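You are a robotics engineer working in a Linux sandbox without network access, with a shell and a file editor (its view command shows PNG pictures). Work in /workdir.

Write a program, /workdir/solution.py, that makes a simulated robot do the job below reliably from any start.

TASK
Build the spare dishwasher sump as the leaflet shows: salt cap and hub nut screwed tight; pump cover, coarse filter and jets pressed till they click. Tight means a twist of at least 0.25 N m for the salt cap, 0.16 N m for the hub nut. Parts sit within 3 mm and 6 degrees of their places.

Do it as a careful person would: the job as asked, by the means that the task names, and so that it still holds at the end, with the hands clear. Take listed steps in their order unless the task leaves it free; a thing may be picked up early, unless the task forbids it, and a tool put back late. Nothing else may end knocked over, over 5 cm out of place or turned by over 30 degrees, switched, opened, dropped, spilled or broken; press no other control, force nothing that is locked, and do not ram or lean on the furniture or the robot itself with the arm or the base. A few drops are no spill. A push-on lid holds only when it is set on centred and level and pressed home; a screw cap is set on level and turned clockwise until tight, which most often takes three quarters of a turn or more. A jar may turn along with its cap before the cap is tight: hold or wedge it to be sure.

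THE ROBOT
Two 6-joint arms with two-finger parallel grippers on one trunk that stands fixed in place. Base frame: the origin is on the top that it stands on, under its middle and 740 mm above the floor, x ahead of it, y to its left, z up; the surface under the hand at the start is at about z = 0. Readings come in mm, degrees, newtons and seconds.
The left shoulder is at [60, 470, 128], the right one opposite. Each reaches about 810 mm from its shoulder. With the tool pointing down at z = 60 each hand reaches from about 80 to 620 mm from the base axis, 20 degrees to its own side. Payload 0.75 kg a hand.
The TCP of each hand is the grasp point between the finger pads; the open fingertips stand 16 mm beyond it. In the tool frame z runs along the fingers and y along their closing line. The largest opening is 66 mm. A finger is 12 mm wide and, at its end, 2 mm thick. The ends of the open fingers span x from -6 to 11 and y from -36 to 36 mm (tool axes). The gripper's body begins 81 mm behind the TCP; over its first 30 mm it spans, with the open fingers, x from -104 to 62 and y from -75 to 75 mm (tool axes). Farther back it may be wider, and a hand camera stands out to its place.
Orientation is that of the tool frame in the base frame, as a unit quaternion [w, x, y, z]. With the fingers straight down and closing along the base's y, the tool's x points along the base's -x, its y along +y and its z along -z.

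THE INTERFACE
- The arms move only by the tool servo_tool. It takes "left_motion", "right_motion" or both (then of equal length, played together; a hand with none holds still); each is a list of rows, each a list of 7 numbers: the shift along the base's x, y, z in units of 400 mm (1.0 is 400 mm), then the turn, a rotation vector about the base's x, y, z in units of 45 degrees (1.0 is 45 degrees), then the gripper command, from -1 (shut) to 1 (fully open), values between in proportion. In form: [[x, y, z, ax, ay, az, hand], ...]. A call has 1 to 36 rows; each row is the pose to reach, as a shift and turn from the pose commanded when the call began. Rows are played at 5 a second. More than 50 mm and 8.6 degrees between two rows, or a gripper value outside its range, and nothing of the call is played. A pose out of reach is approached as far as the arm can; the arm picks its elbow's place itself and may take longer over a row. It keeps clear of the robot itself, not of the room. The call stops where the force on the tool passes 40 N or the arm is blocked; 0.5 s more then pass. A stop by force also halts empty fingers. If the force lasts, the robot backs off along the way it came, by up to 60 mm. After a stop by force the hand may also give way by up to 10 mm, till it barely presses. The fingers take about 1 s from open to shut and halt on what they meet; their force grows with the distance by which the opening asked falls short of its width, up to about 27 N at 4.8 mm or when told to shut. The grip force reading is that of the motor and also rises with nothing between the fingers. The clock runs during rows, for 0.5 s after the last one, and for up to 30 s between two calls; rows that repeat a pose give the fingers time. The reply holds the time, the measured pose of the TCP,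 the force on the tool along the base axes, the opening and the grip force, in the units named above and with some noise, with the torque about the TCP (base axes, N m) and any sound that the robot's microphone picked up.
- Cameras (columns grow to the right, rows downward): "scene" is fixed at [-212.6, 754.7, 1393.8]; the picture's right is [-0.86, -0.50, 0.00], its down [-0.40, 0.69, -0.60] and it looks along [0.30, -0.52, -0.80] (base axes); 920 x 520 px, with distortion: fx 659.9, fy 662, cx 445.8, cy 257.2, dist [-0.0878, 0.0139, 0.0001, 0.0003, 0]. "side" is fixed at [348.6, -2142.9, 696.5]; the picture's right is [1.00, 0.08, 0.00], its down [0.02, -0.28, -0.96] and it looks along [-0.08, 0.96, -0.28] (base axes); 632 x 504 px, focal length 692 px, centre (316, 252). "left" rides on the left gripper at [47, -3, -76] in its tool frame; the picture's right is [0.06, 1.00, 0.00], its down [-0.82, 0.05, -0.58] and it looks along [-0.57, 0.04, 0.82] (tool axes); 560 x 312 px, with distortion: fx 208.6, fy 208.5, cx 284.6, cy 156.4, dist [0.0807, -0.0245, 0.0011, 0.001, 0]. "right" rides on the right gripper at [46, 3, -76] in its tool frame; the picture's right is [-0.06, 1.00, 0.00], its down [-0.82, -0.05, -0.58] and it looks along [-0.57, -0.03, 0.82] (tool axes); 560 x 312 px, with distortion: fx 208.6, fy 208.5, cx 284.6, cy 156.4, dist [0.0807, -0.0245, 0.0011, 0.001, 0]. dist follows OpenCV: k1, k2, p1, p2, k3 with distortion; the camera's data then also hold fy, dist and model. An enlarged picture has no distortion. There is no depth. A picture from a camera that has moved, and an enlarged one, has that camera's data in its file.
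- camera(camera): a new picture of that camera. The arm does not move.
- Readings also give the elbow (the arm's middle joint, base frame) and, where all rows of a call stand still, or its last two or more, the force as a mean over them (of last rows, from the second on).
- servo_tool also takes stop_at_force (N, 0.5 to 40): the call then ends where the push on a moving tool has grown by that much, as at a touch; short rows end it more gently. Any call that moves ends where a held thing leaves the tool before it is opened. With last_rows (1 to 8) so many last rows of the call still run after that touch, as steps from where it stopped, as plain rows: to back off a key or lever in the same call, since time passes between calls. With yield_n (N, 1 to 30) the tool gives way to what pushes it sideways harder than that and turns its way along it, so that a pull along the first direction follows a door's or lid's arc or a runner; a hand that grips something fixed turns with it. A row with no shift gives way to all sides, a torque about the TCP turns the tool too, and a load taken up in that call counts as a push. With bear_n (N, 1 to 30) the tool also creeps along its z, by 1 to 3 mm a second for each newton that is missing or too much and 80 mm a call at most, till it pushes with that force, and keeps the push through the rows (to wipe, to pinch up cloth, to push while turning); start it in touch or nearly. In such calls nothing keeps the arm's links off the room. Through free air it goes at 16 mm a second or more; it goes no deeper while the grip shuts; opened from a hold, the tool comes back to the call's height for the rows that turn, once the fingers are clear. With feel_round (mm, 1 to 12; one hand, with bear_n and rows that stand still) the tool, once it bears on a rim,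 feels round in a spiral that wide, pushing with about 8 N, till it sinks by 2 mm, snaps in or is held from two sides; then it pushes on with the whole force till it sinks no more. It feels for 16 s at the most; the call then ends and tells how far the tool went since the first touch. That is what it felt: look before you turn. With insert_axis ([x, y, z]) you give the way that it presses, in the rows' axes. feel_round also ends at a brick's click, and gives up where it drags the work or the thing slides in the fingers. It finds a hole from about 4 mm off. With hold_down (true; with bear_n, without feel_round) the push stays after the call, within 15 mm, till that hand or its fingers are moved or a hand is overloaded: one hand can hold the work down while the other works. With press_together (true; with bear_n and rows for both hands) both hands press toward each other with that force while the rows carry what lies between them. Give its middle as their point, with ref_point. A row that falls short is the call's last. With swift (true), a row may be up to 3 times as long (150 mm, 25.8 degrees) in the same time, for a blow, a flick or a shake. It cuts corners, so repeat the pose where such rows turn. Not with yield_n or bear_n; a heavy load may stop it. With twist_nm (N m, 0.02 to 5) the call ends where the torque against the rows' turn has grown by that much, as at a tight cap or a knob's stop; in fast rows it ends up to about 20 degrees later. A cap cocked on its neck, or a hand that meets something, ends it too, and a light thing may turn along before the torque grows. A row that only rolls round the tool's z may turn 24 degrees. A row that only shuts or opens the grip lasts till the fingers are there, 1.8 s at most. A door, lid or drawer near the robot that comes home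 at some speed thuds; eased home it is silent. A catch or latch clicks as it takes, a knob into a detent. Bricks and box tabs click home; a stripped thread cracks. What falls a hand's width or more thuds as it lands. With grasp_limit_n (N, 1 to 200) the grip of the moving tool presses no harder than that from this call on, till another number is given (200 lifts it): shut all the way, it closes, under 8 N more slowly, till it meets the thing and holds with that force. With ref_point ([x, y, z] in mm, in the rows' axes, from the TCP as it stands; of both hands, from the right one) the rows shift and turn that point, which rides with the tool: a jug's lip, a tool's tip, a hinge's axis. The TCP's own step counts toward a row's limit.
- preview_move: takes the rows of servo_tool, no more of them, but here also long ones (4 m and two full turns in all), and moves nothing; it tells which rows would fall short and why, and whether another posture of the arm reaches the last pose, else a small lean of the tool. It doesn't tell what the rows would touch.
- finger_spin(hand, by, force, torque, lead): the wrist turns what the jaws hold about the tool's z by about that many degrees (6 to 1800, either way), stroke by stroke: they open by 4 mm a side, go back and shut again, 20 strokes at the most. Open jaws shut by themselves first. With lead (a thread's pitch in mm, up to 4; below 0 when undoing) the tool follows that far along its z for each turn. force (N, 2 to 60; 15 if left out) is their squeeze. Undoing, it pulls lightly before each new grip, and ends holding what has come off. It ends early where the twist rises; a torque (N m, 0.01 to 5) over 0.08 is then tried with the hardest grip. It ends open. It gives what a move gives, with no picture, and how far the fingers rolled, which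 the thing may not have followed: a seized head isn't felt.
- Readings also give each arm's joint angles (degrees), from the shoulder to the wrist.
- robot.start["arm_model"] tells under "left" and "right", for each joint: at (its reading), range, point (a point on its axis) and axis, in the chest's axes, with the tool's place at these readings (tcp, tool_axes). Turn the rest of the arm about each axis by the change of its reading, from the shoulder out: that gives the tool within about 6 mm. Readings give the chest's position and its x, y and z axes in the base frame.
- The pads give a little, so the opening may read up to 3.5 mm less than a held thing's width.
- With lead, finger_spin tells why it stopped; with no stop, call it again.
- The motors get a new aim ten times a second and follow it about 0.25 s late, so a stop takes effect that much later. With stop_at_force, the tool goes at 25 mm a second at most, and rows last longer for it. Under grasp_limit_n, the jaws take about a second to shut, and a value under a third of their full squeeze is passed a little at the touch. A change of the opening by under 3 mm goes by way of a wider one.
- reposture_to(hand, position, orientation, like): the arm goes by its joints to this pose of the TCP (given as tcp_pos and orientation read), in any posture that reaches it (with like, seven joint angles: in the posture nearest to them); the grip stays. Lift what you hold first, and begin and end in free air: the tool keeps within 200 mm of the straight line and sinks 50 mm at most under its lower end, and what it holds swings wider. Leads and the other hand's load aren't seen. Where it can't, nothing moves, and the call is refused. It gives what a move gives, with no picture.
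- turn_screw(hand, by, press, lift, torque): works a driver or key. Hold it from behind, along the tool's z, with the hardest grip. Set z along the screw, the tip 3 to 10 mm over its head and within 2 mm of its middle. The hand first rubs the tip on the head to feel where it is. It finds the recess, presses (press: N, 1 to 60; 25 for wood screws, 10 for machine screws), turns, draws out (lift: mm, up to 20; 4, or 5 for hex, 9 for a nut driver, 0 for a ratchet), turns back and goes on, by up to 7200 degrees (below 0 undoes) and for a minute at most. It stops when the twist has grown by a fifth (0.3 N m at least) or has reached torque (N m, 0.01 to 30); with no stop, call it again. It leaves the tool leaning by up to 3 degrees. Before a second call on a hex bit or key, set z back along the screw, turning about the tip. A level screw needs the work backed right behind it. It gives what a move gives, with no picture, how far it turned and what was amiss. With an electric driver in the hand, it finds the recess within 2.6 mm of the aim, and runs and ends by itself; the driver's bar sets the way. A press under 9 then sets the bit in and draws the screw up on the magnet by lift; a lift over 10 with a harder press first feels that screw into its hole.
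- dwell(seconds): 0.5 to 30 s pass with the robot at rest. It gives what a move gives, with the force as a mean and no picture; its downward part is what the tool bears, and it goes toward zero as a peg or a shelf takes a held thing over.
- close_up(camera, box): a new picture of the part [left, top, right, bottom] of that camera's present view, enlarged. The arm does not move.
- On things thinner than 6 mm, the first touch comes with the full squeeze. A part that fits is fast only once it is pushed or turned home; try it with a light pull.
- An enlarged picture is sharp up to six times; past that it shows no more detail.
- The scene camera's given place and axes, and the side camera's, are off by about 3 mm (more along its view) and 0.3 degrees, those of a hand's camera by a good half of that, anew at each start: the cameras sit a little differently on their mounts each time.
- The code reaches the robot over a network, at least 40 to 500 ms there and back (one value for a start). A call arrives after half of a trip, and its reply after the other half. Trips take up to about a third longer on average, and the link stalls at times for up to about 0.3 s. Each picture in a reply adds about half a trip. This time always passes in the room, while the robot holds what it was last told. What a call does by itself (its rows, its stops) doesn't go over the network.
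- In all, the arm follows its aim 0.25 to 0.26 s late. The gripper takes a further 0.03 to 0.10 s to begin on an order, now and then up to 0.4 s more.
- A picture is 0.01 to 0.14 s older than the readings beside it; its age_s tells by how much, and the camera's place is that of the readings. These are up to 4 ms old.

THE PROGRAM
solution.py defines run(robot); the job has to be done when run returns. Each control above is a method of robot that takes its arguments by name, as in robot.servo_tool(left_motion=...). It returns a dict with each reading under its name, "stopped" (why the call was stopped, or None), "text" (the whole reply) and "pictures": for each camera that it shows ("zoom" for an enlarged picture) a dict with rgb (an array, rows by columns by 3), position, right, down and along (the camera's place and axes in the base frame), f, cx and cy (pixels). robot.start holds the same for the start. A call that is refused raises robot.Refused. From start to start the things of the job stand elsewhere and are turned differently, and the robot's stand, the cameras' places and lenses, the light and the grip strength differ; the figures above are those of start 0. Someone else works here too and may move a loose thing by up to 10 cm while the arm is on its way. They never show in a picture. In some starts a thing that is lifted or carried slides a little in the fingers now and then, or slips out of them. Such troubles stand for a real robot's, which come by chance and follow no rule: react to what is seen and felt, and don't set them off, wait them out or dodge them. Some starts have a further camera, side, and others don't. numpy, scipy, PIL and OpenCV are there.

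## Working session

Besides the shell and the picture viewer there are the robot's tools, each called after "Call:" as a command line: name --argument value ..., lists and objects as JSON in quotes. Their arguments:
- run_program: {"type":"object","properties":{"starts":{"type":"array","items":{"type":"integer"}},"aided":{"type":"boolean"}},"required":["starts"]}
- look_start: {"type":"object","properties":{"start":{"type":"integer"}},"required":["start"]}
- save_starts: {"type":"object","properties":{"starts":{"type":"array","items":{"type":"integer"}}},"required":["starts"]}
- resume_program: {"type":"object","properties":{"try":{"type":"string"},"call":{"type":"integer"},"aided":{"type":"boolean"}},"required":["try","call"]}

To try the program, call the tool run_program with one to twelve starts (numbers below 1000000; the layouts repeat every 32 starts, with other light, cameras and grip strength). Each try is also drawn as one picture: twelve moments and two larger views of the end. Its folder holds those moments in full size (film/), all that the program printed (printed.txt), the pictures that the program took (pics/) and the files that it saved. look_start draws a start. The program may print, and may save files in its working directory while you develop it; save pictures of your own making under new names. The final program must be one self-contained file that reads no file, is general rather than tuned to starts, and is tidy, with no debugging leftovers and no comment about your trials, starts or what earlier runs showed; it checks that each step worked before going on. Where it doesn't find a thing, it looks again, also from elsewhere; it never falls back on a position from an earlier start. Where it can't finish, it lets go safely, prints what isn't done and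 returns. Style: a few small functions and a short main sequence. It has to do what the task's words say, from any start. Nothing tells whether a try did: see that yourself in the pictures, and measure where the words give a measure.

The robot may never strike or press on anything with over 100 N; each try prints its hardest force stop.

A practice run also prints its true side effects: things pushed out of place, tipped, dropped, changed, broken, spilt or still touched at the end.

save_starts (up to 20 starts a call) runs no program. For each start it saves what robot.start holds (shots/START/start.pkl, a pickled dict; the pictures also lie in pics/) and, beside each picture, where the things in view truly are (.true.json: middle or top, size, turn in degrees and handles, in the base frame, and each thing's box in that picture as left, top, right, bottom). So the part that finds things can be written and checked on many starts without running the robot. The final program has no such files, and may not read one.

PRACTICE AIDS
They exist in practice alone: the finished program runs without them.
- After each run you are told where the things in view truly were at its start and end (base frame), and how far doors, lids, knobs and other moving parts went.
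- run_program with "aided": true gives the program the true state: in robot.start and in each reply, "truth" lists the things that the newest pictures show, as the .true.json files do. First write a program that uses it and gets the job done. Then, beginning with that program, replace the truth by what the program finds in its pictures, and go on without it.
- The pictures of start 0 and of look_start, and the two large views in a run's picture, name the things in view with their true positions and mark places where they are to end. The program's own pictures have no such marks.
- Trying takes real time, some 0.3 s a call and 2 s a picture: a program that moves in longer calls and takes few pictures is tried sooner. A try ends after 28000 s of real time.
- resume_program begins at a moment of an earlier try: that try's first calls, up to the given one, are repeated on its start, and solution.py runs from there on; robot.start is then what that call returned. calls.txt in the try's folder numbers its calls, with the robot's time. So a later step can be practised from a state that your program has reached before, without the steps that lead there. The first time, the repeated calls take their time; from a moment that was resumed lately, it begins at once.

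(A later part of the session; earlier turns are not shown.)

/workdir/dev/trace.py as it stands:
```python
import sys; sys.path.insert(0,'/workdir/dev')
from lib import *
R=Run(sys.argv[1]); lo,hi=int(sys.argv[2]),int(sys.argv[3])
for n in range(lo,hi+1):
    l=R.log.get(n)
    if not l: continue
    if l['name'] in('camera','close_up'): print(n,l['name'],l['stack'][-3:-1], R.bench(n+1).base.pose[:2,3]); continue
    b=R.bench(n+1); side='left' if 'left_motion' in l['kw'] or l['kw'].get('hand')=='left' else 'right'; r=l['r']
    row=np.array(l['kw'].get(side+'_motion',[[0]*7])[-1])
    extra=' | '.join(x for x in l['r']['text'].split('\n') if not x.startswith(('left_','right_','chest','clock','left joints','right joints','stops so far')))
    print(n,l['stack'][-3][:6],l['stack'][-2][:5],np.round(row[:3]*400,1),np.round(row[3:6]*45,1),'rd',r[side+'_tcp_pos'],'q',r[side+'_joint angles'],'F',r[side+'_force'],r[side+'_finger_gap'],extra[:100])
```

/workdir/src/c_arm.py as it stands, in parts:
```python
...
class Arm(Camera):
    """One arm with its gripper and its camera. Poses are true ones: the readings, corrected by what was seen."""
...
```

Call:
run_program --starts '[64,65,66,67,68,69,70,71,72,73,74,75]'

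```text
start 64: the program ran to its end; ended at 1563 s after 957 calls; force stops 0; side effects: none; picture: runs/018_start64/film.png
truly, at the start (base frame, mm): sump base middle [351.0, -92.0, 66.0], turned -90.0 degrees; pump impeller middle [228.0, -295.0, 14.0], turned -71.0 degrees; fine filter middle [230.0, 163.0, 25.0], turned -88.0 degrees; flat sieve middle [354.0, 150.0, 8.0], turned -102.0 degrees; salt seal middle [441.0, -299.0, 4.0], turned -91.0 degrees; thrust ring middle [298.0, -280.0, 5.0], turned -74.0 degrees; spray arm middle [196.0, -109.0, 12.0], turned -81.0 degrees; hub washer middle [348.0, -296.0, 4.0], turned -93.0 degrees; pump cover middle [154.0, -332.0, 14.0], turned -126.0 degrees; coarse filter middle [116.0, 119.0, 32.0], turned -127.0 degrees; salt cap middle [461.0, -387.0, 10.0], turned -68.0 degrees; hub nut middle [451.0, 107.0, 10.0], turned -90.0 degrees; blue jet middle [244.0, -375.0, 8.0], turned -107.0 degrees; blue jet middle [393.0, -433.0, 8.0], turned -54.0 degrees; blue jet middle [317.0, -344.0, 8.0], turned -78.0 degrees; blue jet middle [333.0, -420.0, 8.0], turned -54.0 degrees
truly, at the end (base frame, mm): sump base middle [345.0, -96.0, 66.0], turned -92.0 degrees; pump impeller middle [298.0, -169.0, 24.0], turned -102.0 degrees; fine filter middle [329.0, -10.0, 35.0], turned -93.0 degrees; flat sieve middle [329.0, -11.0, 48.0], turned -118.0 degrees; salt seal middle [387.0, -192.0, 44.0], turned -108.0 degrees; thrust ring middle [346.0, -96.0, 87.0], turned 59.0 degrees; spray arm middle [346.0, -96.0, 103.0], turned -94.0 degrees; hub washer middle [346.0, -96.0, 113.0], turned 8.0 degrees; pump cover middle [298.0, -169.0, 47.0], turned -143.0 degrees; coarse filter middle [329.0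, -10.0, 46.0], turned 96.0 degrees; salt cap middle [387.0, -192.0, 58.0], turned -45.0 degrees; hub nut middle [346.0, -96.0, 128.0], turned -111.0 degrees; blue jet middle [343.0, -146.0, 115.0], turned -66.0 degrees; blue jet middle [352.0, -12.0, 115.0], turned -162.0 degrees; blue jet middle [340.0, -181.0, 115.0], turned -20.0 degrees; blue jet middle [350.0, -47.0, 115.0], turned -13.0 degrees
calls 957 cpu 263

start 65: the program ran to its end; ended at 1701 s after 995 calls; force stops 0; side effects: none; picture: runs/018_start65/film.png
truly, at the start (base frame, mm): sump base middle [376.0, -88.0, 66.0], turned -85.0 degrees; pump impeller middle [170.0, -280.0, 14.0], turned -87.0 degrees; fine filter middle [180.0, 96.0, 25.0], turned -71.0 degrees; flat sieve middle [342.0, 166.0, 8.0], turned -105.0 degrees; salt seal middle [431.0, -289.0, 4.0], turned -89.0 degrees; thrust ring middle [275.0, -280.0, 5.0], turned -87.0 degrees; spray arm middle [188.0, -96.0, 12.0], turned -106.0 degrees; hub washer middle [327.0, -276.0, 4.0], turned -103.0 degrees; pump cover middle [191.0, -356.0, 14.0], turned -73.0 degrees; coarse filter middle [180.0, 221.0, 32.0], turned -93.0 degrees; salt cap middle [491.0, -381.0, 10.0], turned -127.0 degrees; hub nut middle [447.0, 98.0, 10.0], turned -86.0 degrees; blue jet middle [274.0, -349.0, 8.0], turned -98.0 degrees; blue jet middle [256.0, -384.0, 8.0], turned -98.0 degrees; blue jet middle [329.0, -347.0, 8.0], turned -77.0 degrees; blue jet middle [319.0, -391.0, 8.0], turned -55.0 degrees
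truly, at the end (base frame, mm): sump base middle [367.0, -97.0, 66.0], turned -88.0 degrees; pump impeller middle [326.0, -173.0, 24.0], turned -129.0 degrees; fine filter middle [345.0, -12.0, 35.0], turned 158.0 degrees; flat sieve middle [345.0, -12.0, 48.0], turned -117.0 degrees; salt seal middle [416.0, -189.0, 44.0], turned -102.0 degrees; thrust ring middle [368.0, -96.0, 87.0], turned -84.0 degrees; spray arm middle [369.0, -97.0, 103.0], turned -88.0 degrees; hub washer middle [369.0, -97.0, 113.0], turned -146.0 degrees; pump cover middle [326.0, -173.0, 47.0], turned -73.0 degrees; coarse filter middle [345.0, -12.0, 46.0], turned 121.0 degrees; salt cap middle [416.0, -190.0, 58.0], turned -118.0 degrees; hub nut middle [369.0, -96.0, 128.0], turned -93.0 degrees; blue jet middle [365.0, -12.0, 115.0], turned 159.0 degrees; blue jet middle [372.0, -182.0, 115.0], turned -62.0 degrees; blue jet middle [371.0, -147.0, 115.0], turned -48.0 degrees; blue jet middle [367.0, -47.0, 115.0], turned -7.0 degrees
Trying again: the pump impeller is not where it was.
Trying again: the blue jet is not where it was.
calls 995 cpu 296

start 66: the program ran to its end; ended at 1867 s after 961 calls; force stops 0; side effects: none; picture: runs/018_start66/film.png
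truly, at the start (base frame, mm): sump base middle [372.0, -94.0, 66.0], turned -86.0 degrees; pump impeller middle [216.0, -257.0, 14.0], turned -115.0 degrees; fine filter middle [185.0, 139.0, 25.0], turned -126.0 degrees; flat sieve middle [332.0, 143.0, 8.0], turned -95.0 degrees; salt seal middle [435.0, -309.0, 4.0], turned -101.0 degrees; thrust ring middle [309.0, -299.0, 5.0], turned -87.0 degrees; spray arm middle [166.0, -71.0, 12.0], turned -78.0 degrees; hub washer middle [365.0, -299.0, 4.0], turned -87.0 degrees; pump cover middle [141.0, -250.0, 14.0], turned -87.0 degrees; coarse filter middle [205.0, 227.0, 32.0], turned -78.0 degrees; salt cap middle [456.0, -417.0, 10.0], turned -101.0 degrees; hub nut middle [454.0, 105.0, 10.0], turned -106.0 degrees; blue jet middle [184.0, -311.0, 8.0], turned -103.0 degrees; blue jet middle [215.0, -400.0, 8.0], turned -76.0 degrees; blue jet middle [252.0, -371.0, 8.0], turned -121.0 degrees; blue jet middle [295.0, -411.0, 8.0], turned -99.0 degrees
truly, at the end (base frame, mm): sump base middle [371.0, -95.0, 66.0], turned -87.0 degrees; pump impeller middle [331.0, -172.0, 24.0], turned -157.0 degrees; fine filter middle [347.0, -11.0, 35.0], turned 114.0 degrees; flat sieve middle [348.0, -11.0, 48.0], turned 118.0 degrees; salt seal middle [421.0, -187.0, 44.0], turned -99.0 degrees; thrust ring middle [372.0, -95.0, 87.0], turned -68.0 degrees; spray arm middle [372.0, -96.0, 103.0], turned -84.0 degrees; hub washer middle [372.0, -96.0, 113.0], turned 25.0 degrees; pump cover middle [331.0, -173.0, 47.0], turned -114.0 degrees; coarse filter middle [347.0, -11.0, 46.0], turned 163.0 degrees; salt cap middle [422.0, -187.0, 58.0], turned -89.0 degrees; hub nut middle [372.0, -95.0, 128.0], turned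 -138.0 degrees; blue jet middle [380.0, -180.0, 115.0], turned -83.0 degrees; blue jet middle [367.0, -46.0, 115.0], turned -30.0 degrees; blue jet middle [377.0, -145.0, 115.0], turned -74.0 degrees; blue jet middle [364.0, -11.0, 115.0], turned 148.0 degrees
Trying again: the flat sieve did not go home.
Trying again: the hub nut is not where it was.
calls 961 cpu 319

start 67: the program ran to its end; ended at 1737 s after 1066 calls; force stops 0; side effects: none; picture: runs/018_start67/film.png
truly, at the start (base frame, mm): sump base middle [361.0, -80.0, 66.0], turned -89.0 degrees; pump impeller middle [230.0, -339.0, 14.0], turned -92.0 degrees; fine filter middle [126.0, 67.0, 25.0], turned -117.0 degrees; flat sieve middle [350.0, 206.0, 8.0], turned -99.0 degrees; salt seal middle [434.0, -281.0, 4.0], turned -87.0 degrees; thrust ring middle [314.0, -271.0, 5.0], turned -69.0 degrees; spray arm middle [166.0, -122.0, 12.0], turned -89.0 degrees; hub washer middle [366.0, -259.0, 4.0], turned -92.0 degrees; pump cover middle [115.0, -317.0, 14.0], turned -62.0 degrees; coarse filter middle [211.0, 193.0, 32.0], turned -81.0 degrees; salt cap middle [501.0, -377.0, 10.0], turned -63.0 degrees; hub nut middle [450.0, 157.0, 10.0], turned -128.0 degrees; blue jet middle [282.0, -320.0, 8.0], turned -85.0 degrees; blue jet middle [178.0, -368.0, 8.0], turned -110.0 degrees; blue jet middle [262.0, -284.0, 8.0], turned -90.0 degrees; blue jet middle [300.0, -366.0, 8.0], turned -113.0 degrees
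truly, at the end (base frame, mm): sump base middle [351.0, -93.0, 66.0], turned -92.0 degrees; pump impeller middle [304.0, -166.0, 24.0], turned -109.0 degrees; fine filter middle [334.0, -8.0, 35.0], turned -71.0 degrees; flat sieve middle [334.0, -9.0, 48.0], turned -117.0 degrees; salt seal middle [393.0, -189.0, 44.0], turned -104.0 degrees; thrust ring middle [352.0, -93.0, 87.0], turned -86.0 degrees; spray arm middle [352.0, -94.0, 103.0], turned -92.0 degrees; hub washer middle [352.0, -93.0, 113.0], turned -125.0 degrees; pump cover middle [304.0, -167.0, 47.0], turned -94.0 degrees; coarse filter middle [334.0, -8.0, 46.0], turned 133.0 degrees; salt cap middle [393.0, -189.0, 58.0], turned -40.0 degrees; hub nut middle [352.0, -93.0, 128.0], turned -148.0 degrees; blue jet middle [354.0, -44.0, 115.0], turned -57.0 degrees; blue jet middle [355.0, -9.0, 115.0], turned 112.0 degrees; blue jet middle [351.0, -144.0, 115.0], turned -108.0 degrees; blue jet middle [349.0, -179.0, 115.0], turned -97.0 degrees
Trying again: the pump impeller is not where it was.
Trying again: the pump impeller is not where it was.
Trying again: the pump impeller is not where it was.
Trying again: the pump impeller is not where it was.
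calls 1066 cpu 373

start 68: the program ran to its end; ended at 1993 s after 1087 calls; force stops 0; side effects: none; picture: runs/018_start68/film.png
truly, at the start (base frame, mm): sump base middle [383.0, -94.0, 66.0], turned -91.0 degrees; pump impeller middle [233.0, -278.0, 14.0], turned -57.0 degrees; fine filter middle [160.0, 84.0, 25.0], turned -79.0 degrees; flat sieve middle [350.0, 183.0, 8.0], turned -106.0 degrees; salt seal middle [434.0, -288.0, 4.0], turned -80.0 degrees; thrust ring middle [319.0, -286.0, 5.0], turned -95.0 degrees; spray arm middle [244.0, -69.0, 12.0], turned -96.0 degrees; hub washer middle [372.0, -294.0, 4.0], turned -93.0 degrees; pump cover middle [142.0, -260.0, 14.0], turned -101.0 degrees; coarse filter middle [216.0, 207.0, 32.0], turned -59.0 degrees; salt cap middle [489.0, -374.0, 10.0], turned -101.0 degrees; hub nut middle [457.0, 139.0, 10.0], turned -86.0 degrees; blue jet middle [288.0, -347.0, 8.0], turned -82.0 degrees; blue jet middle [237.0, -344.0, 8.0], turned -110.0 degrees; blue jet middle [417.0, -353.0, 8.0], turned -86.0 degrees; blue jet middle [277.0, -402.0, 8.0], turned -72.0 degrees
truly, at the end (base frame, mm): sump base middle [369.0, -110.0, 66.0], turned -94.0 degrees; pump impeller middle [319.0, -182.0, 24.0], turned -90.0 degrees; fine filter middle [354.0, -25.0, 35.0], turned -10.0 degrees; flat sieve middle [354.0, -25.0, 48.0], turned 40.0 degrees; salt seal middle [408.0, -209.0, 44.0], turned -114.0 degrees; thrust ring middle [370.0, -110.0, 87.0], turned -115.0 degrees; spray arm middle [370.0, -111.0, 103.0], turned -90.0 degrees; hub washer middle [370.0, -111.0, 113.0], turned -166.0 degrees; pump cover middle [319.0, -182.0, 47.0], turned -134.0 degrees; coarse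 filter middle [354.0, -25.0, 46.0], turned 161.0 degrees; salt cap middle [408.0, -208.0, 58.0], turned -82.0 degrees; hub nut middle [370.0, -110.0, 128.0], turned -125.0 degrees; blue jet middle [370.0, -61.0, 115.0], turned -38.0 degrees; blue jet middle [369.0, -196.0, 115.0], turned -66.0 degrees; blue jet middle [371.0, -26.0, 115.0], turned 153.0 degrees; blue jet middle [370.0, -161.0, 115.0], turned -11.0 degrees
Trying again: the pump impeller is not where it was.
Trying again: the pump impeller is not where it was.
Trying again: the pump impeller is not where it was.
Trying again: the pump impeller is not where it was.
Trying again: the pump impeller is not where it was.
calls 1087 cpu 385

start 69: the program ran to its end; ended at 1513 s after 922 calls; force stops 0; side effects: none; picture: runs/018_start69/film.png
truly, at the start (base frame, mm): sump base middle [336.0, -81.0, 66.0], turned -90.0 degrees; pump impeller middle [217.0, -311.0, 14.0], turned -120.0 degrees; fine filter middle [210.0, 146.0, 25.0], turned -89.0 degrees; flat sieve middle [406.0, 196.0, 8.0], turned -80.0 degrees; salt seal middle [430.0, -284.0, 4.0], turned -98.0 degrees; thrust ring middle [280.0, -285.0, 5.0], turned -87.0 degrees; spray arm middle [161.0, -68.0, 12.0], turned -88.0 degrees; hub washer middle [454.0, -209.0, 4.0], turned -98.0 degrees; pump cover middle [128.0, -330.0, 14.0], turned -69.0 degrees; coarse filter middle [281.0, 228.0, 32.0], turned -65.0 degrees; salt cap middle [487.0, -376.0, 10.0], turned -78.0 degrees; hub nut middle [455.0, 82.0, 10.0], turned -90.0 degrees; blue jet middle [165.0, -231.0, 8.0], turned -100.0 degrees; blue jet middle [418.0, -365.0, 8.0], turned -129.0 degrees; blue jet middle [339.0, -319.0, 8.0], turned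 -103.0 degrees; blue jet middle [292.0, -421.0, 8.0], turned -73.0 degrees
truly, at the end (base frame, mm): sump base middle [333.0, -83.0, 66.0], turned -90.0 degrees; pump impeller middle [288.0, -158.0, 24.0], turned -76.0 degrees; fine filter middle [314.0, 3.0, 35.0], turned -87.0 degrees; flat sieve middle [315.0, 2.0, 48.0], turned -112.0 degrees; salt seal middle [378.0, -179.0, 44.0], turned -99.0 degrees; thrust ring middle [334.0, -83.0, 87.0], turned -72.0 degrees; spray arm middle [334.0, -84.0, 103.0], turned -91.0 degrees; hub washer middle [334.0, -84.0, 113.0], turned 127.0 degrees; pump cover middle [288.0, -158.0, 47.0], turned -69.0 degrees; coarse filter middle [314.0, 3.0, 46.0], turned -64.0 degrees; salt cap middle [378.0, -179.0, 58.0], turned -57.0 degrees; hub nut middle [334.0, -83.0, 128.0], turned 142.0 degrees; blue jet middle [333.0, -169.0, 115.0], turned -85.0 degrees; blue jet middle [336.0, 1.0, 115.0], turned 125.0 degrees; blue jet middle [333.0, -134.0, 115.0], turned -60.0 degrees; blue jet middle [335.0, -34.0, 115.0], turned -28.0 degrees
calls 922 cpu 272

start 70: the program ran to its end; ended at 1612 s after 1062 calls; force stops 0; side effects: none; picture: runs/018_start70/film.png
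truly, at the start (base frame, mm): sump base middle [329.0, -83.0, 66.0], turned -90.0 degrees; pump impeller middle [200.0, -296.0, 14.0], turned -85.0 degrees; fine filter middle [196.0, 92.0, 25.0], turned -83.0 degrees; flat sieve middle [358.0, 184.0, 8.0], turned -101.0 degrees; salt seal middle [425.0, -274.0, 4.0], turned -88.0 degrees; thrust ring middle [302.0, -282.0, 5.0], turned -85.0 degrees; spray arm middle [189.0, -91.0, 12.0], turned -94.0 degrees; hub washer middle [446.0, -184.0, 4.0], turned -92.0 degrees; pump cover middle [178.0, -371.0, 14.0], turned -79.0 degrees; coarse filter middle [228.0, 208.0, 32.0], turned -94.0 degrees; salt cap middle [521.0, -394.0, 10.0], turned -94.0 degrees; hub nut middle [460.0, 103.0, 10.0], turned -87.0 degrees; blue jet middle [246.0, -376.0, 8.0], turned -88.0 degrees; blue jet middle [269.0, -328.0, 8.0], turned -67.0 degrees; blue jet middle [366.0, -296.0, 8.0], turned -70.0 degrees; blue jet middle [319.0, -337.0, 8.0], turned -103.0 degrees
truly, at the end (base frame, mm): sump base middle [326.0, -88.0, 66.0], turned -91.0 degrees; pump impeller middle [280.0, -162.0, 24.0], turned -73.0 degrees; fine filter middle [309.0, -3.0, 35.0], turned -73.0 degrees; flat sieve middle [309.0, -3.0, 48.0], turned -118.0 degrees; salt seal middle [369.0, -183.0, 44.0], turned -14.0 degrees; thrust ring middle [327.0, -88.0, 87.0], turned -70.0 degrees; spray arm middle [327.0, -88.0, 103.0], turned -88.0 degrees; hub washer middle [327.0, -88.0, 113.0], turned 152.0 degrees; pump cover middle [280.0, -162.0, 47.0], turned -66.0 degrees; coarse filter middle [309.0, -3.0, 46.0], turned -94.0 degrees; salt cap middle [369.0, -183.0, 58.0], turned -71.0 degrees; hub nut middle [327.0, -88.0, 128.0], turned 158.0 degrees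; blue jet middle [329.0, -138.0, 115.0], turned -35.0 degrees; blue jet middle [330.0, -173.0, 115.0], turned -21.0 degrees; blue jet middle [324.0, -3.0, 115.0], turned -129.0 degrees; blue jet middle [325.0, -38.0, 115.0], turned -56.0 degrees
Trying again: the pump impeller is not in the fingers.
Trying again: the pump impeller is not where it was.
Trying again: the fingers did not get down to the pump cover.
Trying again: the flat sieve did not go home.
calls 1062 cpu 312

start 71: the program ran to its end; ended at 1634 s after 936 calls; force stops 0; side effects: none; picture: runs/018_start71/film.png
truly, at the start (base frame, mm): sump base middle [368.0, -95.0, 66.0], turned -86.0 degrees; pump impeller middle [222.0, -276.0, 14.0], turned -67.0 degrees; fine filter middle [227.0, 117.0, 25.0], turned -95.0 degrees; flat sieve middle [382.0, 196.0, 8.0], turned -76.0 degrees; salt seal middle [445.0, -290.0, 4.0], turned -90.0 degrees; thrust ring middle [286.0, -293.0, 5.0], turned -86.0 degrees; spray arm middle [163.0, -92.0, 12.0], turned -87.0 degrees; hub washer middle [375.0, -289.0, 4.0], turned -83.0 degrees; pump cover middle [86.0, -315.0, 14.0], turned -128.0 degrees; coarse filter middle [125.0, 110.0, 32.0], turned -108.0 degrees; salt cap middle [558.0, -372.0, 10.0], turned -90.0 degrees; hub nut middle [360.0, 91.0, 10.0], turned -102.0 degrees; blue jet middle [331.0, -295.0, 8.0], turned -72.0 degrees; blue jet middle [156.0, -372.0, 8.0], turned -81.0 degrees; blue jet middle [204.0, -330.0, 8.0], turned -99.0 degrees; blue jet middle [308.0, -423.0, 8.0], turned -68.0 degrees
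truly, at the end (base frame, mm): sump base middle [367.0, -97.0, 66.0], turned -86.0 degrees; pump impeller middle [328.0, -175.0, 24.0], turned -92.0 degrees; fine filter middle [341.0, -13.0, 35.0], turned 115.0 degrees; flat sieve middle [341.0, -13.0, 48.0], turned 47.0 degrees; salt seal middle [418.0, -188.0, 44.0], turned -146.0 degrees; thrust ring middle [368.0, -97.0, 87.0], turned -82.0 degrees; spray arm middle [368.0, -97.0, 103.0], turned -82.0 degrees; hub washer middle [368.0, -97.0, 113.0], turned -161.0 degrees; pump cover middle [328.0, -175.0, 47.0], turned -154.0 degrees; coarse filter middle [341.0, -13.0, 46.0], turned 61.0 degrees; salt cap middle [419.0, -188.0, 58.0], turned -40.0 degrees; hub nut middle [368.0, -97.0, 128.0], turned -103.0 degrees; blue jet middle [375.0, -147.0, 115.0], turned -44.0 degrees; blue jet middle [357.0, -13.0, 115.0], turned 153.0 degrees; blue jet middle [362.0, -48.0, 115.0], turned -100.0 degrees; blue jet middle [380.0, -181.0, 115.0], turned -1.0 degrees
Trying again: the hub nut is not where it was.
calls 936 cpu 330

start 72: the program ran to its end; ended at 494 s after 262 calls; force stops 0; side effects: none; picture: runs/018_start72/film.png
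truly, at the start (base frame, mm): sump base middle [363.0, -95.0, 66.0], turned -93.0 degrees; pump impeller middle [224.0, -280.0, 14.0], turned -102.0 degrees; fine filter middle [234.0, 160.0, 25.0], turned -89.0 degrees; flat sieve middle [362.0, 170.0, 8.0], turned -103.0 degrees; salt seal middle [433.0, -319.0, 4.0], turned -80.0 degrees; thrust ring middle [310.0, -283.0, 5.0], turned -93.0 degrees; spray arm middle [194.0, -88.0, 12.0], turned -75.0 degrees; hub washer middle [358.0, -301.0, 4.0], turned -88.0 degrees; pump cover middle [161.0, -366.0, 14.0], turned -78.0 degrees; coarse filter middle [91.0, 90.0, 32.0], turned -100.0 degrees; salt cap middle [523.0, -386.0, 10.0], turned -75.0 degrees; hub nut middle [457.0, 139.0, 10.0], turned -95.0 degrees; blue jet middle [228.0, -341.0, 8.0], turned -74.0 degrees; blue jet middle [231.0, -395.0, 8.0], turned -110.0 degrees; blue jet middle [296.0, -336.0, 8.0], turned -75.0 degrees; blue jet middle [284.0, -391.0, 8.0], turned -87.0 degrees
truly, at the end (base frame, mm): sump base middle [363.0, -95.0, 66.0], turned -93.0 degrees; pump impeller middle [314.0, -167.0, 24.0], turned -71.0 degrees; fine filter middle [349.0, -8.0, 35.0], turned 131.0 degrees; flat sieve middle [350.0, -8.0, 48.0], turned -121.0 degrees; salt seal middle [433.0, -319.0, 4.0], turned -80.0 degrees; thrust ring middle [310.0, -283.0, 5.0], turned -93.0 degrees; spray arm middle [194.0, -88.0, 12.0], turned -75.0 degrees; hub washer middle [358.0, -301.0, 4.0], turned -88.0 degrees; pump cover middle [314.0, -167.0, 47.0], turned -67.0 degrees; coarse filter middle [91.0, 90.0, 32.0], turned -100.0 degrees; salt cap middle [523.0, -386.0, 10.0], turned -75.0 degrees; hub nut middle [457.0, 139.0, 10.0], turned -95.0 degrees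; blue jet middle [228.0, -341.0, 8.0], turned -74.0 degrees; blue jet middle [231.0, -395.0, 8.0], turned -110.0 degrees; blue jet middle [296.0, -336.0, 8.0], turned -75.0 degrees; blue jet middle [284.0, -391.0, 8.0], turned -87.0 degrees
Trying again: the pump impeller is not in the fingers.
Trying again: the pump impeller is not where it was.
Trying again: the left hand was stopped on its way to [365. 167. 132.].
Trying again: the right hand has no free way to [ 98.  83. 123.].
Trying again: the right hand has no free way to [ 98.  83. 123.].
Trying again: the right hand has no free way to [ 98.  83. 123.].
Trying again: the right hand has no free way to [ 98.  83. 123.].
Trying again: the right hand has no free way to [ 98.  83. 123.].
Trying again: the right hand has no free way to [ 98.  83. 123.].
Trying again: the right hand has no free way to [ 98.  83. 123.].
Stopped: the coarse filter could not be fitted. Not fitted: coarse filter, salt seal, salt cap, thrust ring, spray arm, hub washer, hub nut, orange jet, blue jet, blue jet, blue jet, blue jet, orange jet.
calls 262 cpu 254

start 73: the program ran to its end; ended at 1645 s after 1007 calls; force stops 0; side effects: none; picture: runs/018_start73/film.png
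truly, at the start (base frame, mm): sump base middle [386.0, -87.0, 66.0], turned -88.0 degrees; pump impeller middle [165.0, -279.0, 14.0], turned -70.0 degrees; fine filter middle [139.0, 91.0, 25.0], turned -114.0 degrees; flat sieve middle [352.0, 193.0, 8.0], turned -70.0 degrees; salt seal middle [447.0, -329.0, 4.0], turned -91.0 degrees; thrust ring middle [310.0, -280.0, 5.0], turned -99.0 degrees; spray arm middle [247.0, -72.0, 12.0], turned -86.0 degrees; hub washer middle [363.0, -285.0, 4.0], turned -90.0 degrees; pump cover middle [91.0, -282.0, 14.0], turned -77.0 degrees; coarse filter middle [182.0, 213.0, 32.0], turned -72.0 degrees; salt cap middle [464.0, -418.0, 10.0], turned -84.0 degrees; hub nut middle [455.0, 100.0, 10.0], turned -90.0 degrees; blue jet middle [259.0, -250.0, 8.0], turned -87.0 degrees; blue jet middle [253.0, -301.0, 8.0], turned -119.0 degrees; blue jet middle [237.0, -349.0, 8.0], turned -63.0 degrees; blue jet middle [449.0, -269.0, 8.0], turned -104.0 degrees
truly, at the end (base frame, mm): sump base middle [378.0, -94.0, 66.0], turned -91.0 degrees; pump impeller middle [333.0, -168.0, 24.0], turned -115.0 degrees; fine filter middle [359.0, -8.0, 35.0], turned 52.0 degrees; flat sieve middle [360.0, -8.0, 48.0], turned 34.0 degrees; salt seal middle [422.0, -190.0, 44.0], turned -123.0 degrees; thrust ring middle [379.0, -94.0, 87.0], turned -128.0 degrees; spray arm middle [379.0, -95.0, 103.0], turned -91.0 degrees; hub washer middle [379.0, -95.0, 113.0], turned -152.0 degrees; pump cover middle [332.0, -169.0, 47.0], turned -107.0 degrees; coarse filter middle [359.0, -8.0, 46.0], turned 153.0 degrees; salt cap middle [422.0, -190.0, 58.0], turned -79.0 degrees; hub nut middle [379.0, -94.0, 128.0], turned -99.0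 degrees; blue jet middle [378.0, -180.0, 115.0], turned -77.0 degrees; blue jet middle [380.0, -10.0, 115.0], turned 90.0 degrees; blue jet middle [378.0, -145.0, 115.0], turned -26.0 degrees; blue jet middle [380.0, -45.0, 115.0], turned -93.0 degrees
Trying again: the pump impeller is not where it was.
Trying again: the pump impeller is not where it was.
calls 1007 cpu 319

start 74: the program ran to its end; ended at 1874 s after 1045 calls; force stops 1, the hardest at 40 N; side effects: none; picture: runs/018_start74/film.png
truly, at the start (base frame, mm): sump base middle [351.0, -83.0, 66.0], turned -86.0 degrees; pump impeller middle [210.0, -275.0, 14.0], turned -67.0 degrees; fine filter middle [197.0, 138.0, 25.0], turned -90.0 degrees; flat sieve middle [337.0, 183.0, 8.0], turned -107.0 degrees; salt seal middle [435.0, -293.0, 4.0], turned -79.0 degrees; thrust ring middle [290.0, -288.0, 5.0], turned -84.0 degrees; spray arm middle [189.0, -67.0, 12.0], turned -94.0 degrees; hub washer middle [368.0, -280.0, 4.0], turned -88.0 degrees; pump cover middle [130.0, -265.0, 14.0], turned -101.0 degrees; coarse filter middle [109.0, 136.0, 32.0], turned -56.0 degrees; salt cap middle [509.0, -385.0, 10.0], turned -56.0 degrees; hub nut middle [439.0, 145.0, 10.0], turned -102.0 degrees; blue jet middle [267.0, -334.0, 8.0], turned -104.0 degrees; blue jet middle [377.0, -420.0, 8.0], turned -94.0 degrees; blue jet middle [439.0, -357.0, 8.0], turned -83.0 degrees; blue jet middle [303.0, -415.0, 8.0], turned -82.0 degrees
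truly, at the end (base frame, mm): sump base middle [345.0, -91.0, 66.0], turned -88.0 degrees; fine filter middle [325.0, -6.0, 35.0], turned -89.0 degrees; flat sieve middle [324.0, -7.0, 48.0], turned -119.0 degrees; salt seal middle [394.0, -184.0, 44.0], turned -77.0 degrees; spray arm middle [347.0, -91.0, 103.0], turned -88.0 degrees; hub washer middle [347.0, -91.0, 113.0], turned -122.0 degrees; pump cover middle [303.0, -167.0, 47.0], turned -129.0 degrees; coarse filter middle [325.0, -6.0, 46.0], turned -40.0 degrees; salt cap middle [393.0, -184.0, 58.0], turned -46.0 degrees; hub nut middle [347.0, -91.0, 128.0], turned -147.0 degrees; blue jet middle [350.0, -176.0, 115.0], turned -58.0 degrees; blue jet middle [345.0, -41.0, 115.0], turned -47.0 degrees; blue jet middle [343.0, -6.0, 115.0], turned -170.0 degrees; blue jet middle [349.0, -141.0, 115.0], turned -19.0 degrees; orange jet middle [351.0, -211.0, 115.0], turned -111.0 degrees; orange jet middle [342.0, 29.0, 115.0], turned 120.0 degrees
Trying again: the flat sieve is not where it was.
Trying again: the flat sieve is not where it was.
Trying again: the flat sieve is not where it was.
Trying again: the hub washer is not in the fingers.
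Trying again: the hub washer is not where it was.
Trying again: the hub nut is not where it was.
Trying again: the right hand was stopped on its way to [320. -14. 105.].
Trying again: the hub nut is not where it was.
Trying again: the hub nut is not where it was.
Trying again: the hub nut is not where it was.
calls 1045 cpu 469

start 75: the program ran to its end; ended at 565 s after 338 calls; force stops 0; side effects: none; picture: runs/018_start75/film.png
truly, at the start (base frame, mm): sump base middle [382.0, -80.0, 66.0], turned -88.0 degrees; pump impeller middle [200.0, -279.0, 14.0], turned -67.0 degrees; fine filter middle [231.0, 125.0, 25.0], turned -73.0 degrees; flat sieve middle [360.0, 145.0, 8.0], turned -94.0 degrees; salt seal middle [433.0, -292.0, 4.0], turned -90.0 degrees; thrust ring middle [282.0, -284.0, 5.0], turned -76.0 degrees; spray arm middle [221.0, -100.0, 12.0], turned -100.0 degrees; hub washer middle [357.0, -296.0, 4.0], turned -92.0 degrees; pump cover middle [167.0, -361.0, 14.0], turned -110.0 degrees; coarse filter middle [111.0, 86.0, 32.0], turned -96.0 degrees; salt cap middle [460.0, -412.0, 10.0], turned -100.0 degrees; hub nut middle [452.0, 136.0, 10.0], turned -70.0 degrees; blue jet middle [238.0, -359.0, 8.0], turned -93.0 degrees; blue jet middle [270.0, -402.0, 8.0], turned -63.0 degrees; blue jet middle [325.0, -350.0, 8.0], turned -84.0 degrees; blue jet middle [284.0, -328.0, 8.0], turned -77.0 degrees
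truly, at the end (base frame, mm): sump base middle [382.0, -80.0, 66.0], turned -88.0 degrees; pump impeller middle [339.0, -156.0, 24.0], turned -95.0 degrees; fine filter middle [360.0, 5.0, 35.0], turned -70.0 degrees; flat sieve middle [360.0, 6.0, 48.0], turned -109.0 degrees; salt seal middle [433.0, -292.0, 4.0], turned -90.0 degrees; thrust ring middle [282.0, -284.0, 5.0], turned -76.0 degrees; spray arm middle [221.0, -100.0, 12.0], turned -100.0 degrees; hub washer middle [357.0, -296.0, 4.0], turned -92.0 degrees; pump cover middle [339.0, -156.0, 47.0], turned -108.0 degrees; coarse filter middle [116.0, 147.0, 24.0], turned -80.0 degrees; salt cap middle [460.0, -412.0, 10.0], turned -100.0 degrees; hub nut middle [452.0, 136.0, 10.0], turned -70.0 degrees; blue jet middle [238.0, -359.0, 8.0], turned -93.0 degrees; blue jet middle [270.0, -402.0, 8.0], turned -63.0 degrees; blue jet middle [325.0, -350.0, 8.0], turned -84.0 degrees; blue jet middle [284.0, -328.0, 8.0], turned -77.0 degrees
Trying again: the coarse filter is not in the fingers.
Trying again: the coarse filter is not where it was.
Trying again: the coarse filter is not where it was.
Trying again: the coarse filter is not where it was.
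Trying again: the coarse filter is not where it was.
Trying again: the coarse filter is not in the fingers.
Trying again: the coarse filter is not where it was.
Stopped: the coarse filter could not be fitted. Not fitted: coarse filter, salt seal, salt cap, thrust ring, spray arm, hub washer, hub nut, orange jet, blue jet, blue jet, blue jet, blue jet, orange jet.
calls 338 cpu 190
```

```bash
cd /workdir
for s in 64 65 66 67 68 69 70 71 72 73 74 75; do echo "== $s"; grep -B1 -E "TROUBLE" runs/018_start$s/say.txt | grep -v "^--" | grep -v PLAN | cut -c1-130 | head -24;  grep -E "MISSING|RIM|HARDER" runs/018_start$s/say.txt | cut -c1-90; done
```

```text
== 64
[36] MISSING pump impeller
== 65
[55] look pump impeller [-5.31 -8.63 -0.01  0.    0.   -0.  ] 0.13 1.0
[55] TROUBLE the pump impeller is not where it was
[793] look blue jet [0. 0. 0. 0. 0. 0.] 0.0 0.0
[793] TROUBLE the blue jet is not where it was
[35] MISSING pump impeller
[189] RIM pump cover [ 0.82  1.21  6.19  0.57 -0.27 -0.13] 9.49
== 66
[211] seated flat sieve [ 1.52 -1.69 16.07 -1.06 -0.67  0.09] 13.2 
[211] TROUBLE the flat sieve did not go home
[557] look hub nut [ 5.99 -3.52  0.01  0.    0.    0.  ] 0.2 0.3
[557] TROUBLE the hub nut is not where it was
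[150] RIM fine filter [ 0.26 -1.   28.71 -0.28 -0.2   0.18] 7.635
[151] HARDER fine filter [-6.43  1.45 12.54 -0.51 -0.42 -0.29] -2.265
[209] HARDER flat sieve [ 0.74 -1.22 17.32 -0.5  -0.19  0.06] 8.77
[229] RIM flat sieve [ 0.11 -0.77 18.58 -0.11 -0.24 -0.45] 6.635000000000001
[267] HARDER coarse filter [-0.33 -1.72 43.   -0.99 -0.27 -0.28] 4.915000000000001
== 67
[56] look pump impeller [-6.08  5.33 -0.    0.    0.   -0.  ] 0.2 0.875
[56] TROUBLE the pump impeller is not where it was
[89] look pump impeller [  8.13 -11.85  -0.03   0.     0.     0.  ] 0.25 1.0
[89] TROUBLE the pump impeller is not where it was
[105] look pump impeller [-6.56  3.69  0.02  0.    0.   -0.  ] 0.17 1.0
[105] TROUBLE the pump impeller is not where it was
[128] look pump impeller [-4.68  3.31  0.04  0.    0.   -0.  ] 0.16 0.875
[128] TROUBLE the pump impeller is not where it was
[35] MISSING pump impeller
[270] RIM pump cover [ 2.31  1.96  6.15  0.76 -0.6  -0.05] 6.715
== 68
[42] look pump impeller [-7.97 -5.91 -0.12  0.    0.    0.  ] 0.21 0.75
[42] TROUBLE the pump impeller is not where it was
[82] look pump impeller [-2.9  -4.66 -0.06  0.    0.    0.  ] 0.04 0.75
[82] TROUBLE the pump impeller is not where it was
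[111] look pump impeller [-1.09 -4.37 -0.05  0.    0.    0.  ] 0.04 0.75
[111] TROUBLE the pump impeller is not where it was
[139] look pump impeller [-1.21 -5.96 -0.06  0.    0.    0.  ] 0.05 0.75
[139] TROUBLE the pump impeller is not where it was
[168] look pump impeller [ 0.03 -4.38 -0.04  0.    0.    0.  ] 0.04 0.75
[168] TROUBLE the pump impeller is not where it was
[35] MISSING pump impeller
== 69
[34] MISSING pump impeller
[87] HARDER pump impeller [ 0.03  1.02 15.54  0.2   0.33 -0.02] 5.58
== 70
[44] look pump impeller [ 0.9   0.56 -0.    0.    0.    0.  ] 0.85 1.0
[55] TROUBLE the pump impeller is not in the fingers
[61] look pump impeller [ 0. -0.  0.  0.  0.  0.] -0.0 1.0
[61] TROUBLE the pump impeller is not where it was
[111] look pump cover [ 1.82  0.97 -1.13  0.    0.    0.  ] 0.78 1.0
[183] TROUBLE the fingers did not get down to the pump cover
[302] seated flat sieve [ 0.78 -0.96  8.9  -0.22 -0.26  0.13] 12.2 
[302] TROUBLE the flat sieve did not go home
[35] MISSING hub washer
[300] HARDER flat sieve [ 1.18 -1.78 16.4  -0.33 -0.19  0.05] 5.159999999999999
[319] RIM flat sieve [ 0.27 -0.51 18.85 -0.21  0.2  -0.34] 5.39
== 71
[543] look hub nut [ 0. -0.  0.  0.  0.  0.] 0 0.5
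[543] TROUBLE the hub nut is not where it was
[36] MISSING pump impeller
[177] RIM fine filter [ 0.41  0.16 29.4  -0.21 -0.14  0.44] 7.300000000000001
[215] RIM flat sieve [ 0.97 -1.32 18.86 -0.74 -0.19  0.16] 7.244999999999999
[920] HARDER orange jet [ 0.58  0.74 -0.45  0.62 -0.09 -0.02] 5.46
== 72
[39] look pump impeller [0.24 1.89 0.02 0.   0.   0.  ] 0.89 1.0
[50] TROUBLE the pump impeller is not in the fingers
[55] look pump impeller [-14.64   4.47   0.01   0.     0.     0.  ] 0.03 1.0
[55] TROUBLE the pump impeller is not where it was
[208] STOPPED stopped in row 4 (left hand): the held thing left the tool; the commanded pose is now the measured one
[208] TROUBLE the left hand was stopped on its way to [365. 167. 132.]
[256] TROUBLE the right hand has no free way to [ 98.  83. 123.]
[257] TROUBLE the right hand has no free way to [ 98.  83. 123.]
[258] TROUBLE the right hand has no free way to [ 98.  83. 123.]
[259] TROUBLE the right hand has no free way to [ 98.  83. 123.]
[260] TROUBLE the right hand has no free way to [ 98.  83. 123.]
[261] TROUBLE the right hand has no free way to [ 98.  83. 123.]
[262] TROUBLE the right hand has no free way to [ 98.  83. 123.]
== 73
[73] look pump impeller [-2.31 -8.4  -0.07  0.    0.    0.  ] 0.28 1.0
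[73] TROUBLE the pump impeller is not where it was
[98] look pump impeller [-2.99 -0.54 -0.11  0.    0.    0.  ] 0.28 1.0
[98] TROUBLE the pump impeller is not where it was
[36] MISSING pump impeller
[885] HARDER blue jet [ 0.4   1.07  3.72  0.24 -0.68 -0.05] 4.999999999999999
== 74
[189] look flat sieve [ -1.16 -14.7   -0.1    0.     0.     0.  ] 0.13 1.0
[189] TROUBLE the flat sieve is not where it was
[205] look flat sieve [10.2  -0.34  0.01  0.    0.    0.  ] 0.14 1.0
[205] TROUBLE the flat sieve is not where it was
[221] look flat sieve [  1.09 -12.21   0.17   0.     0.    -0.  ] 0.04 1.0
[221] TROUBLE the flat sieve is not where it was
[556] look hub washer [-0.46 -1.51 -0.31  0.    0.    0.  ] 0.92 1.0
[565] TROUBLE the hub washer is not in the fingers
[572] look hub washer [-0.  0.  0.  0.  0.  0.] -0.0 0.9090909090909091
[572] TROUBLE the hub washer is not where it was
[617] look hub nut [0. 0. 0. 0. 0. 0.] 0 1.0
[617] TROUBLE the hub nut is not where it was
[628] STOPPED stopped in row 2 (right hand): the force on the tool passed its limit at 40 N (the readings are from after the stop)
[628] TROUBLE the right hand was stopped on its way to [320. -14. 105.]
[634] look hub nut [ 2.84 -0.47  0.03  0.    0.    0.  ] 0.39 0.9
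[634] TROUBLE the hub nut is not where it was
[645] look hub nut [-1.15  7.32  0.02  0.    0.    0.  ] 0.2 0.3
[645] TROUBLE the hub nut is not where it was
[653] look hub nut [-5.14  9.77  0.06  0.    0.    0.  ] 0.4 1.0
[653] TROUBLE the hub nut is not where it was
[32] MISSING pump impeller
[355] HARDER salt seal [ 0.43  1.69 19.32  0.49 -0.   -0.11] 5.3999999999999995
== 75
[234] look coarse filter [-1.2   1.29  1.27  0.    0.    0.  ] 0.55 1.0
[247] TROUBLE the coarse filter is not in the fingers
[255] look coarse filter [ 1.81  3.26 -0.    0.    0.    0.  ] 0.02 0.0
[255] TROUBLE the coarse filter is not where it was
[288] look coarse filter [ 6.67 17.    0.19  0.    0.    0.  ] 0.39 0.3333333333333333
[288] TROUBLE the coarse filter is not where it was
[299] look coarse filter [ 7.35 15.96  0.08  0.    0.    0.  ] 0.39 0.3333333333333333
[299] TROUBLE the coarse filter is not where it was
[312] look coarse filter [-5.92 10.78  0.16  0.    0.    0.  ] 0.27 0.4
[312] TROUBLE the coarse filter is not where it was
[320] look coarse filter [11.02 -4.39 -0.1   0.    0.   -0.  ] 0.4 0.4
[330] TROUBLE the coarse filter is not in the fingers
[335] look coarse filter [ 3.94 -2.39 -0.01  0.    0.   -0.  ] 0.43 0.0
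[335] TROUBLE the coarse filter is not where it was
[34] MISSING pump impeller
[183] RIM fine filter [ 0.62  0.48 28.84  0.05  0.06  0.09] 6.945
```

```bash
cd /workdir; cat dev/fits.py; sed -n '/\[229\]/,$p' runs/018_start75/say.txt | cut -c1-140; tail -22 runs/018_start75/say.txt | head -5; python3 dev/trace.py 018_start75 230 256 | cut -c1-220; ls runs/018_start75 | head; ls runs/018_start75/film runs/018_start75/pics | head -40
```

```text
import sys,glob; sys.path.insert(0,'/workdir/dev')
from lib import *
d=glob.glob(f'/workdir/runs/{sys.argv[1]}*')[0]; F=sorted(glob.glob(d+'/fit_*.jpg')+glob.glob(d+'/*/fit_*.jpg'))
lo,hi=int(sys.argv[2]),int(sys.argv[3]); F=[f for f in F if lo<=int(f.split('fit_')[1][:4])<=hi]
k=float(sys.argv[4]) if len(sys.argv)>4 else .66
print(len(F)); sheet([cv2.resize(cv2.imread(f),None,fx=k,fy=k,interpolation=cv2.INTER_AREA) for f in F[:24]],'/workdir/tmp/a.png',int(1700/(840*k)))
[228] PLAN coarse filter 11.9 left 0
[234] look coarse filter [-1.2   1.29  1.27  0.    0.    0.  ] 0.55 1.0
[247] TROUBLE the coarse filter is not in the fingers
[249] PLAN coarse filter 11.9 left 0
[255] look coarse filter [ 1.81  3.26 -0.    0.    0.    0.  ] 0.02 0.0
230 travel go [-0.1  0.2 20.5] [ 0. -0. -0.] rd [357.6, 3.8, 133.7] q [57.6, 44.5, 0.0, 39.2, -0.3, 95.8, 0.7] F [-10.7, 16.7, -5.1] 66.1 
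231 travel go [-38.8   0.2  -7.6] [0.4 0.5 0. ] rd [318.5, 4.4, 114.7] q [61.1, 39.6, 0.0, 51.8, -0.4, 89.9, 3.8] F [11.6, -20.4, 2.8] 66.1 
232 travel go [-73.1  76.8  10.8] [-3.2  0.5 43.6] rd [248.6, 79.8, 133.2] q [64.4, 15.0, 0.0, 88.5, -0.3, 74.7, 51.2] F [5.9, -12.5, 1.5] 66.1 
233 travel go [-137.1    1.1   -7.9] [ 0.1  1.3 -0.4] rd [110.3, 82.8, 129.5] q [82.7, 7.6, 0.0, 99.5, -0.2, 71.5, 69.0] F [1.7, -11.6, 0.8] 66.1 
234 close_up ['pick', 'shoot'] [378.28 -69.11]
235 pick grip [0. 0. 0.] [0. 0. 0.] rd [110.3, 83.3, 129.4] q [82.8, 7.5, 0.0, 99.7, -0.3, 71.3, 69.1] F [0.8, -2.5, -2.4] 54.0 
236 pick go [  0.   -1.4 -32.1] [0.1 0.6 0.1] rd [111.3, 80.0, 103.4] q [82.3, 9.2, 0.0, 102.7, 0.4, 65.7, 68.4] F [1.1, -1.6, 3.8] 54.0 
237 lower go [-1.   1.8 -8.1] [1.1 0.1 0.1] rd [111.0, 81.2, 94.6] q [82.3, 10.2, 0.0, 103.1, 0.4, 65.4, 69.0] F [1.6, 3.1, 1.0] 54.0 
238 lower go [-0.6  0.6 -5.1] [-0.  -0.1 -0.4] rd [110.2, 82.3, 90.3] q [82.5, 10.4, 0.0, 103.7, 0.2, 64.6, 69.0] F [-0.3, -1.7, 4.3] 54.0 
239 lower go [ 0.2 -0.6 -3.7] [-0.1  0.  -0.1] rd [109.7, 81.2, 86.3] q [82.6, 10.7, 0.0, 104.1, 0.2, 63.7, 68.9] F [1.1, -1.6, 4.3] 54.0 
240 lower go [ 0.7  0.5 -2.5] [0.1 0.1 0.2] rd [109.6, 81.9, 84.8] q [82.6, 10.8, 0.0, 104.3, 0.2, 63.4, 68.8] F [-0.1, -1.5, 4.5] 54.0 
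241 lower go [ 0.8 -0.2 -2.5] [0.1 0.1 0.2] rd [109.8, 81.5, 81.8] q [82.5, 11.1, 0.0, 104.4, 0.5, 63.1, 68.5] F [-0.6, -1.6, 5.6] 54.0 
242 lower go [ 0.6  0.2 -2.5] [-0.  -0.2  0.2] rd [110.4, 82.0, 79.6] q [82.5, 11.3, 0.0, 104.7, 0.2, 62.7, 69.1] F [1.2, -1.9, 4.6] 54.0 
243 lower go [-0.  -0.4 -2.5] [-0.   0.  -0.3] rd [110.3, 81.0, 76.7] q [82.5, 11.5, 0.0, 105.0, 0.2, 61.9, 68.8] F [0.1, -1.5, 4.5] 54.0 
244 lower go [ 0. -0. -3.] [ 0. -0.  0.] rd [110.3, 81.6, 74.0] q [82.5, 11.7, 0.0, 105.3, 0.3, 61.5, 68.7] F [0.6, -0.6, 4.4] 54.0 
245 lower go [ 0. -0. -3.] [ 0. -0.  0.] rd [110.3, 80.9, 71.3] q [82.5, 12.0, 0.0, 105.4, 0.3, 61.1, 68.7] F [0.4, -1.2, 4.8] 54.0 
246 lower go [ 0.  -0.  -1.1] [ 0. -0.  0.] rd [110.4, 80.9, 69.5] q [82.5, 12.2, 0.0, 105.5, 0.3, 60.8, 68.7] F [0.0, -1.7, 4.1] 54.0 
247 grip_p grip [0. 0. 0.] [0. 0. 0.] rd [110.4, 81.6, 68.5] q [82.5, 12.3, 0.0, 105.6, 0.3, 60.9, 68.7] F [1.4, -2.8, 4.4] 50.1 
248 recove grip [0. 0. 0.] [0. 0. 0.] rd [110.4, 81.6, 68.3] q [82.5, 12.3, 0.0, 105.6, 0.3, 60.8, 68.7] F [0.0, -4.0, 4.0] 50.6 
249 lift go [-0.1  0.5 45.1] [-0.  0. -0.] rd [110.5, 85.0, 101.5] q [82.4, 10.0, 0.0, 101.9, 0.2, 68.4, 68.7] F [0.5, 0.2, -5.6] 50.6 
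250 pick grip [0. 0. 0.] [0. 0. 0.] rd [110.3, 84.5, 102.8] q [82.4, 9.9, 0.0, 101.7, 0.3, 68.5, 68.7] F [-0.3, 0.2, -5.0] 65.4 
251 travel go [-0.   0.3 22.4] [-0.  0. -0.] rd [110.4, 85.1, 124.9] q [82.4, 8.5, 0.0, 99.3, 0.2, 72.4, 68.7] F [-0.5, -0.6, -6.0] 65.4 
252 travel go [134.6  -0.    0.5] [ 0.  -0.4 -0. ] rd [244.4, 83.2, 132.3] q [64.3, 14.7, 0.0, 88.9, 0.5, 75.5, 50.5] F [-4.2, 10.7, -3.2] 65.4 
253 travel go [-0.2 -2.8 -6.8] [ -0.2  -2.5 -74.8] rd [244.6, 79.2, 128.1] q [64.3, 15.1, 0.0, 89.2, 0.8, 74.0, -24.2] F [1.1, -1.1, 2.3] 65.4 
254 travel go [-137.     0.9   -2.8] [ 0.5  0.  -0.2] rd [109.1, 80.8, 117.8] q [82.6, 9.3, 0.0, 99.5, 0.4, 70.9, -6.4] F [2.8, -12.7, 1.0] 65.4 
255 close_up ['pick', 'shoot'] [378.28 -69.11]
256 lift go [-0.1  0.5 45.1] [-0.  0. -0.] rd [109.2, 82.2, 158.7] q [82.6, 7.4, 0.0, 94.1, 0.4, 78.8, -6.3] F [0.2, -0.8, -5.4] 65.4 
calls.txt
film
film.png
fit_0010_001.jpg
fit_0010_002.jpg
fit_0013_003.jpg
fit_0013_004.jpg
fit_0016_005.jpg
fit_0016_006.jpg
fit_0019_007.jpg
runs/018_start75/film:
00_0s.png
01_53s.png
02_81s.png
03_99s.png
04_132s.png
05_165s.png
06_210s.png
07_261s.png
08_325s.png
09_380s.png
10_473s.png
11_565s.png

runs/018_start75/pics:
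000_left.json
000_left.png
000_right.json
000_right.png
000_scene.json
000_scene.png
000_side.json
000_side.png
006_zoom.json
006_zoom.png
007_zoom.json
007_zoom.png
008_zoom.json
008_zoom.png
012_left.json
012_left.png
016_left.json
016_left.png
020_left.json
020_left.png
024_left.json
024_left.png
030_right.json
030_right.png
034_right.json
```

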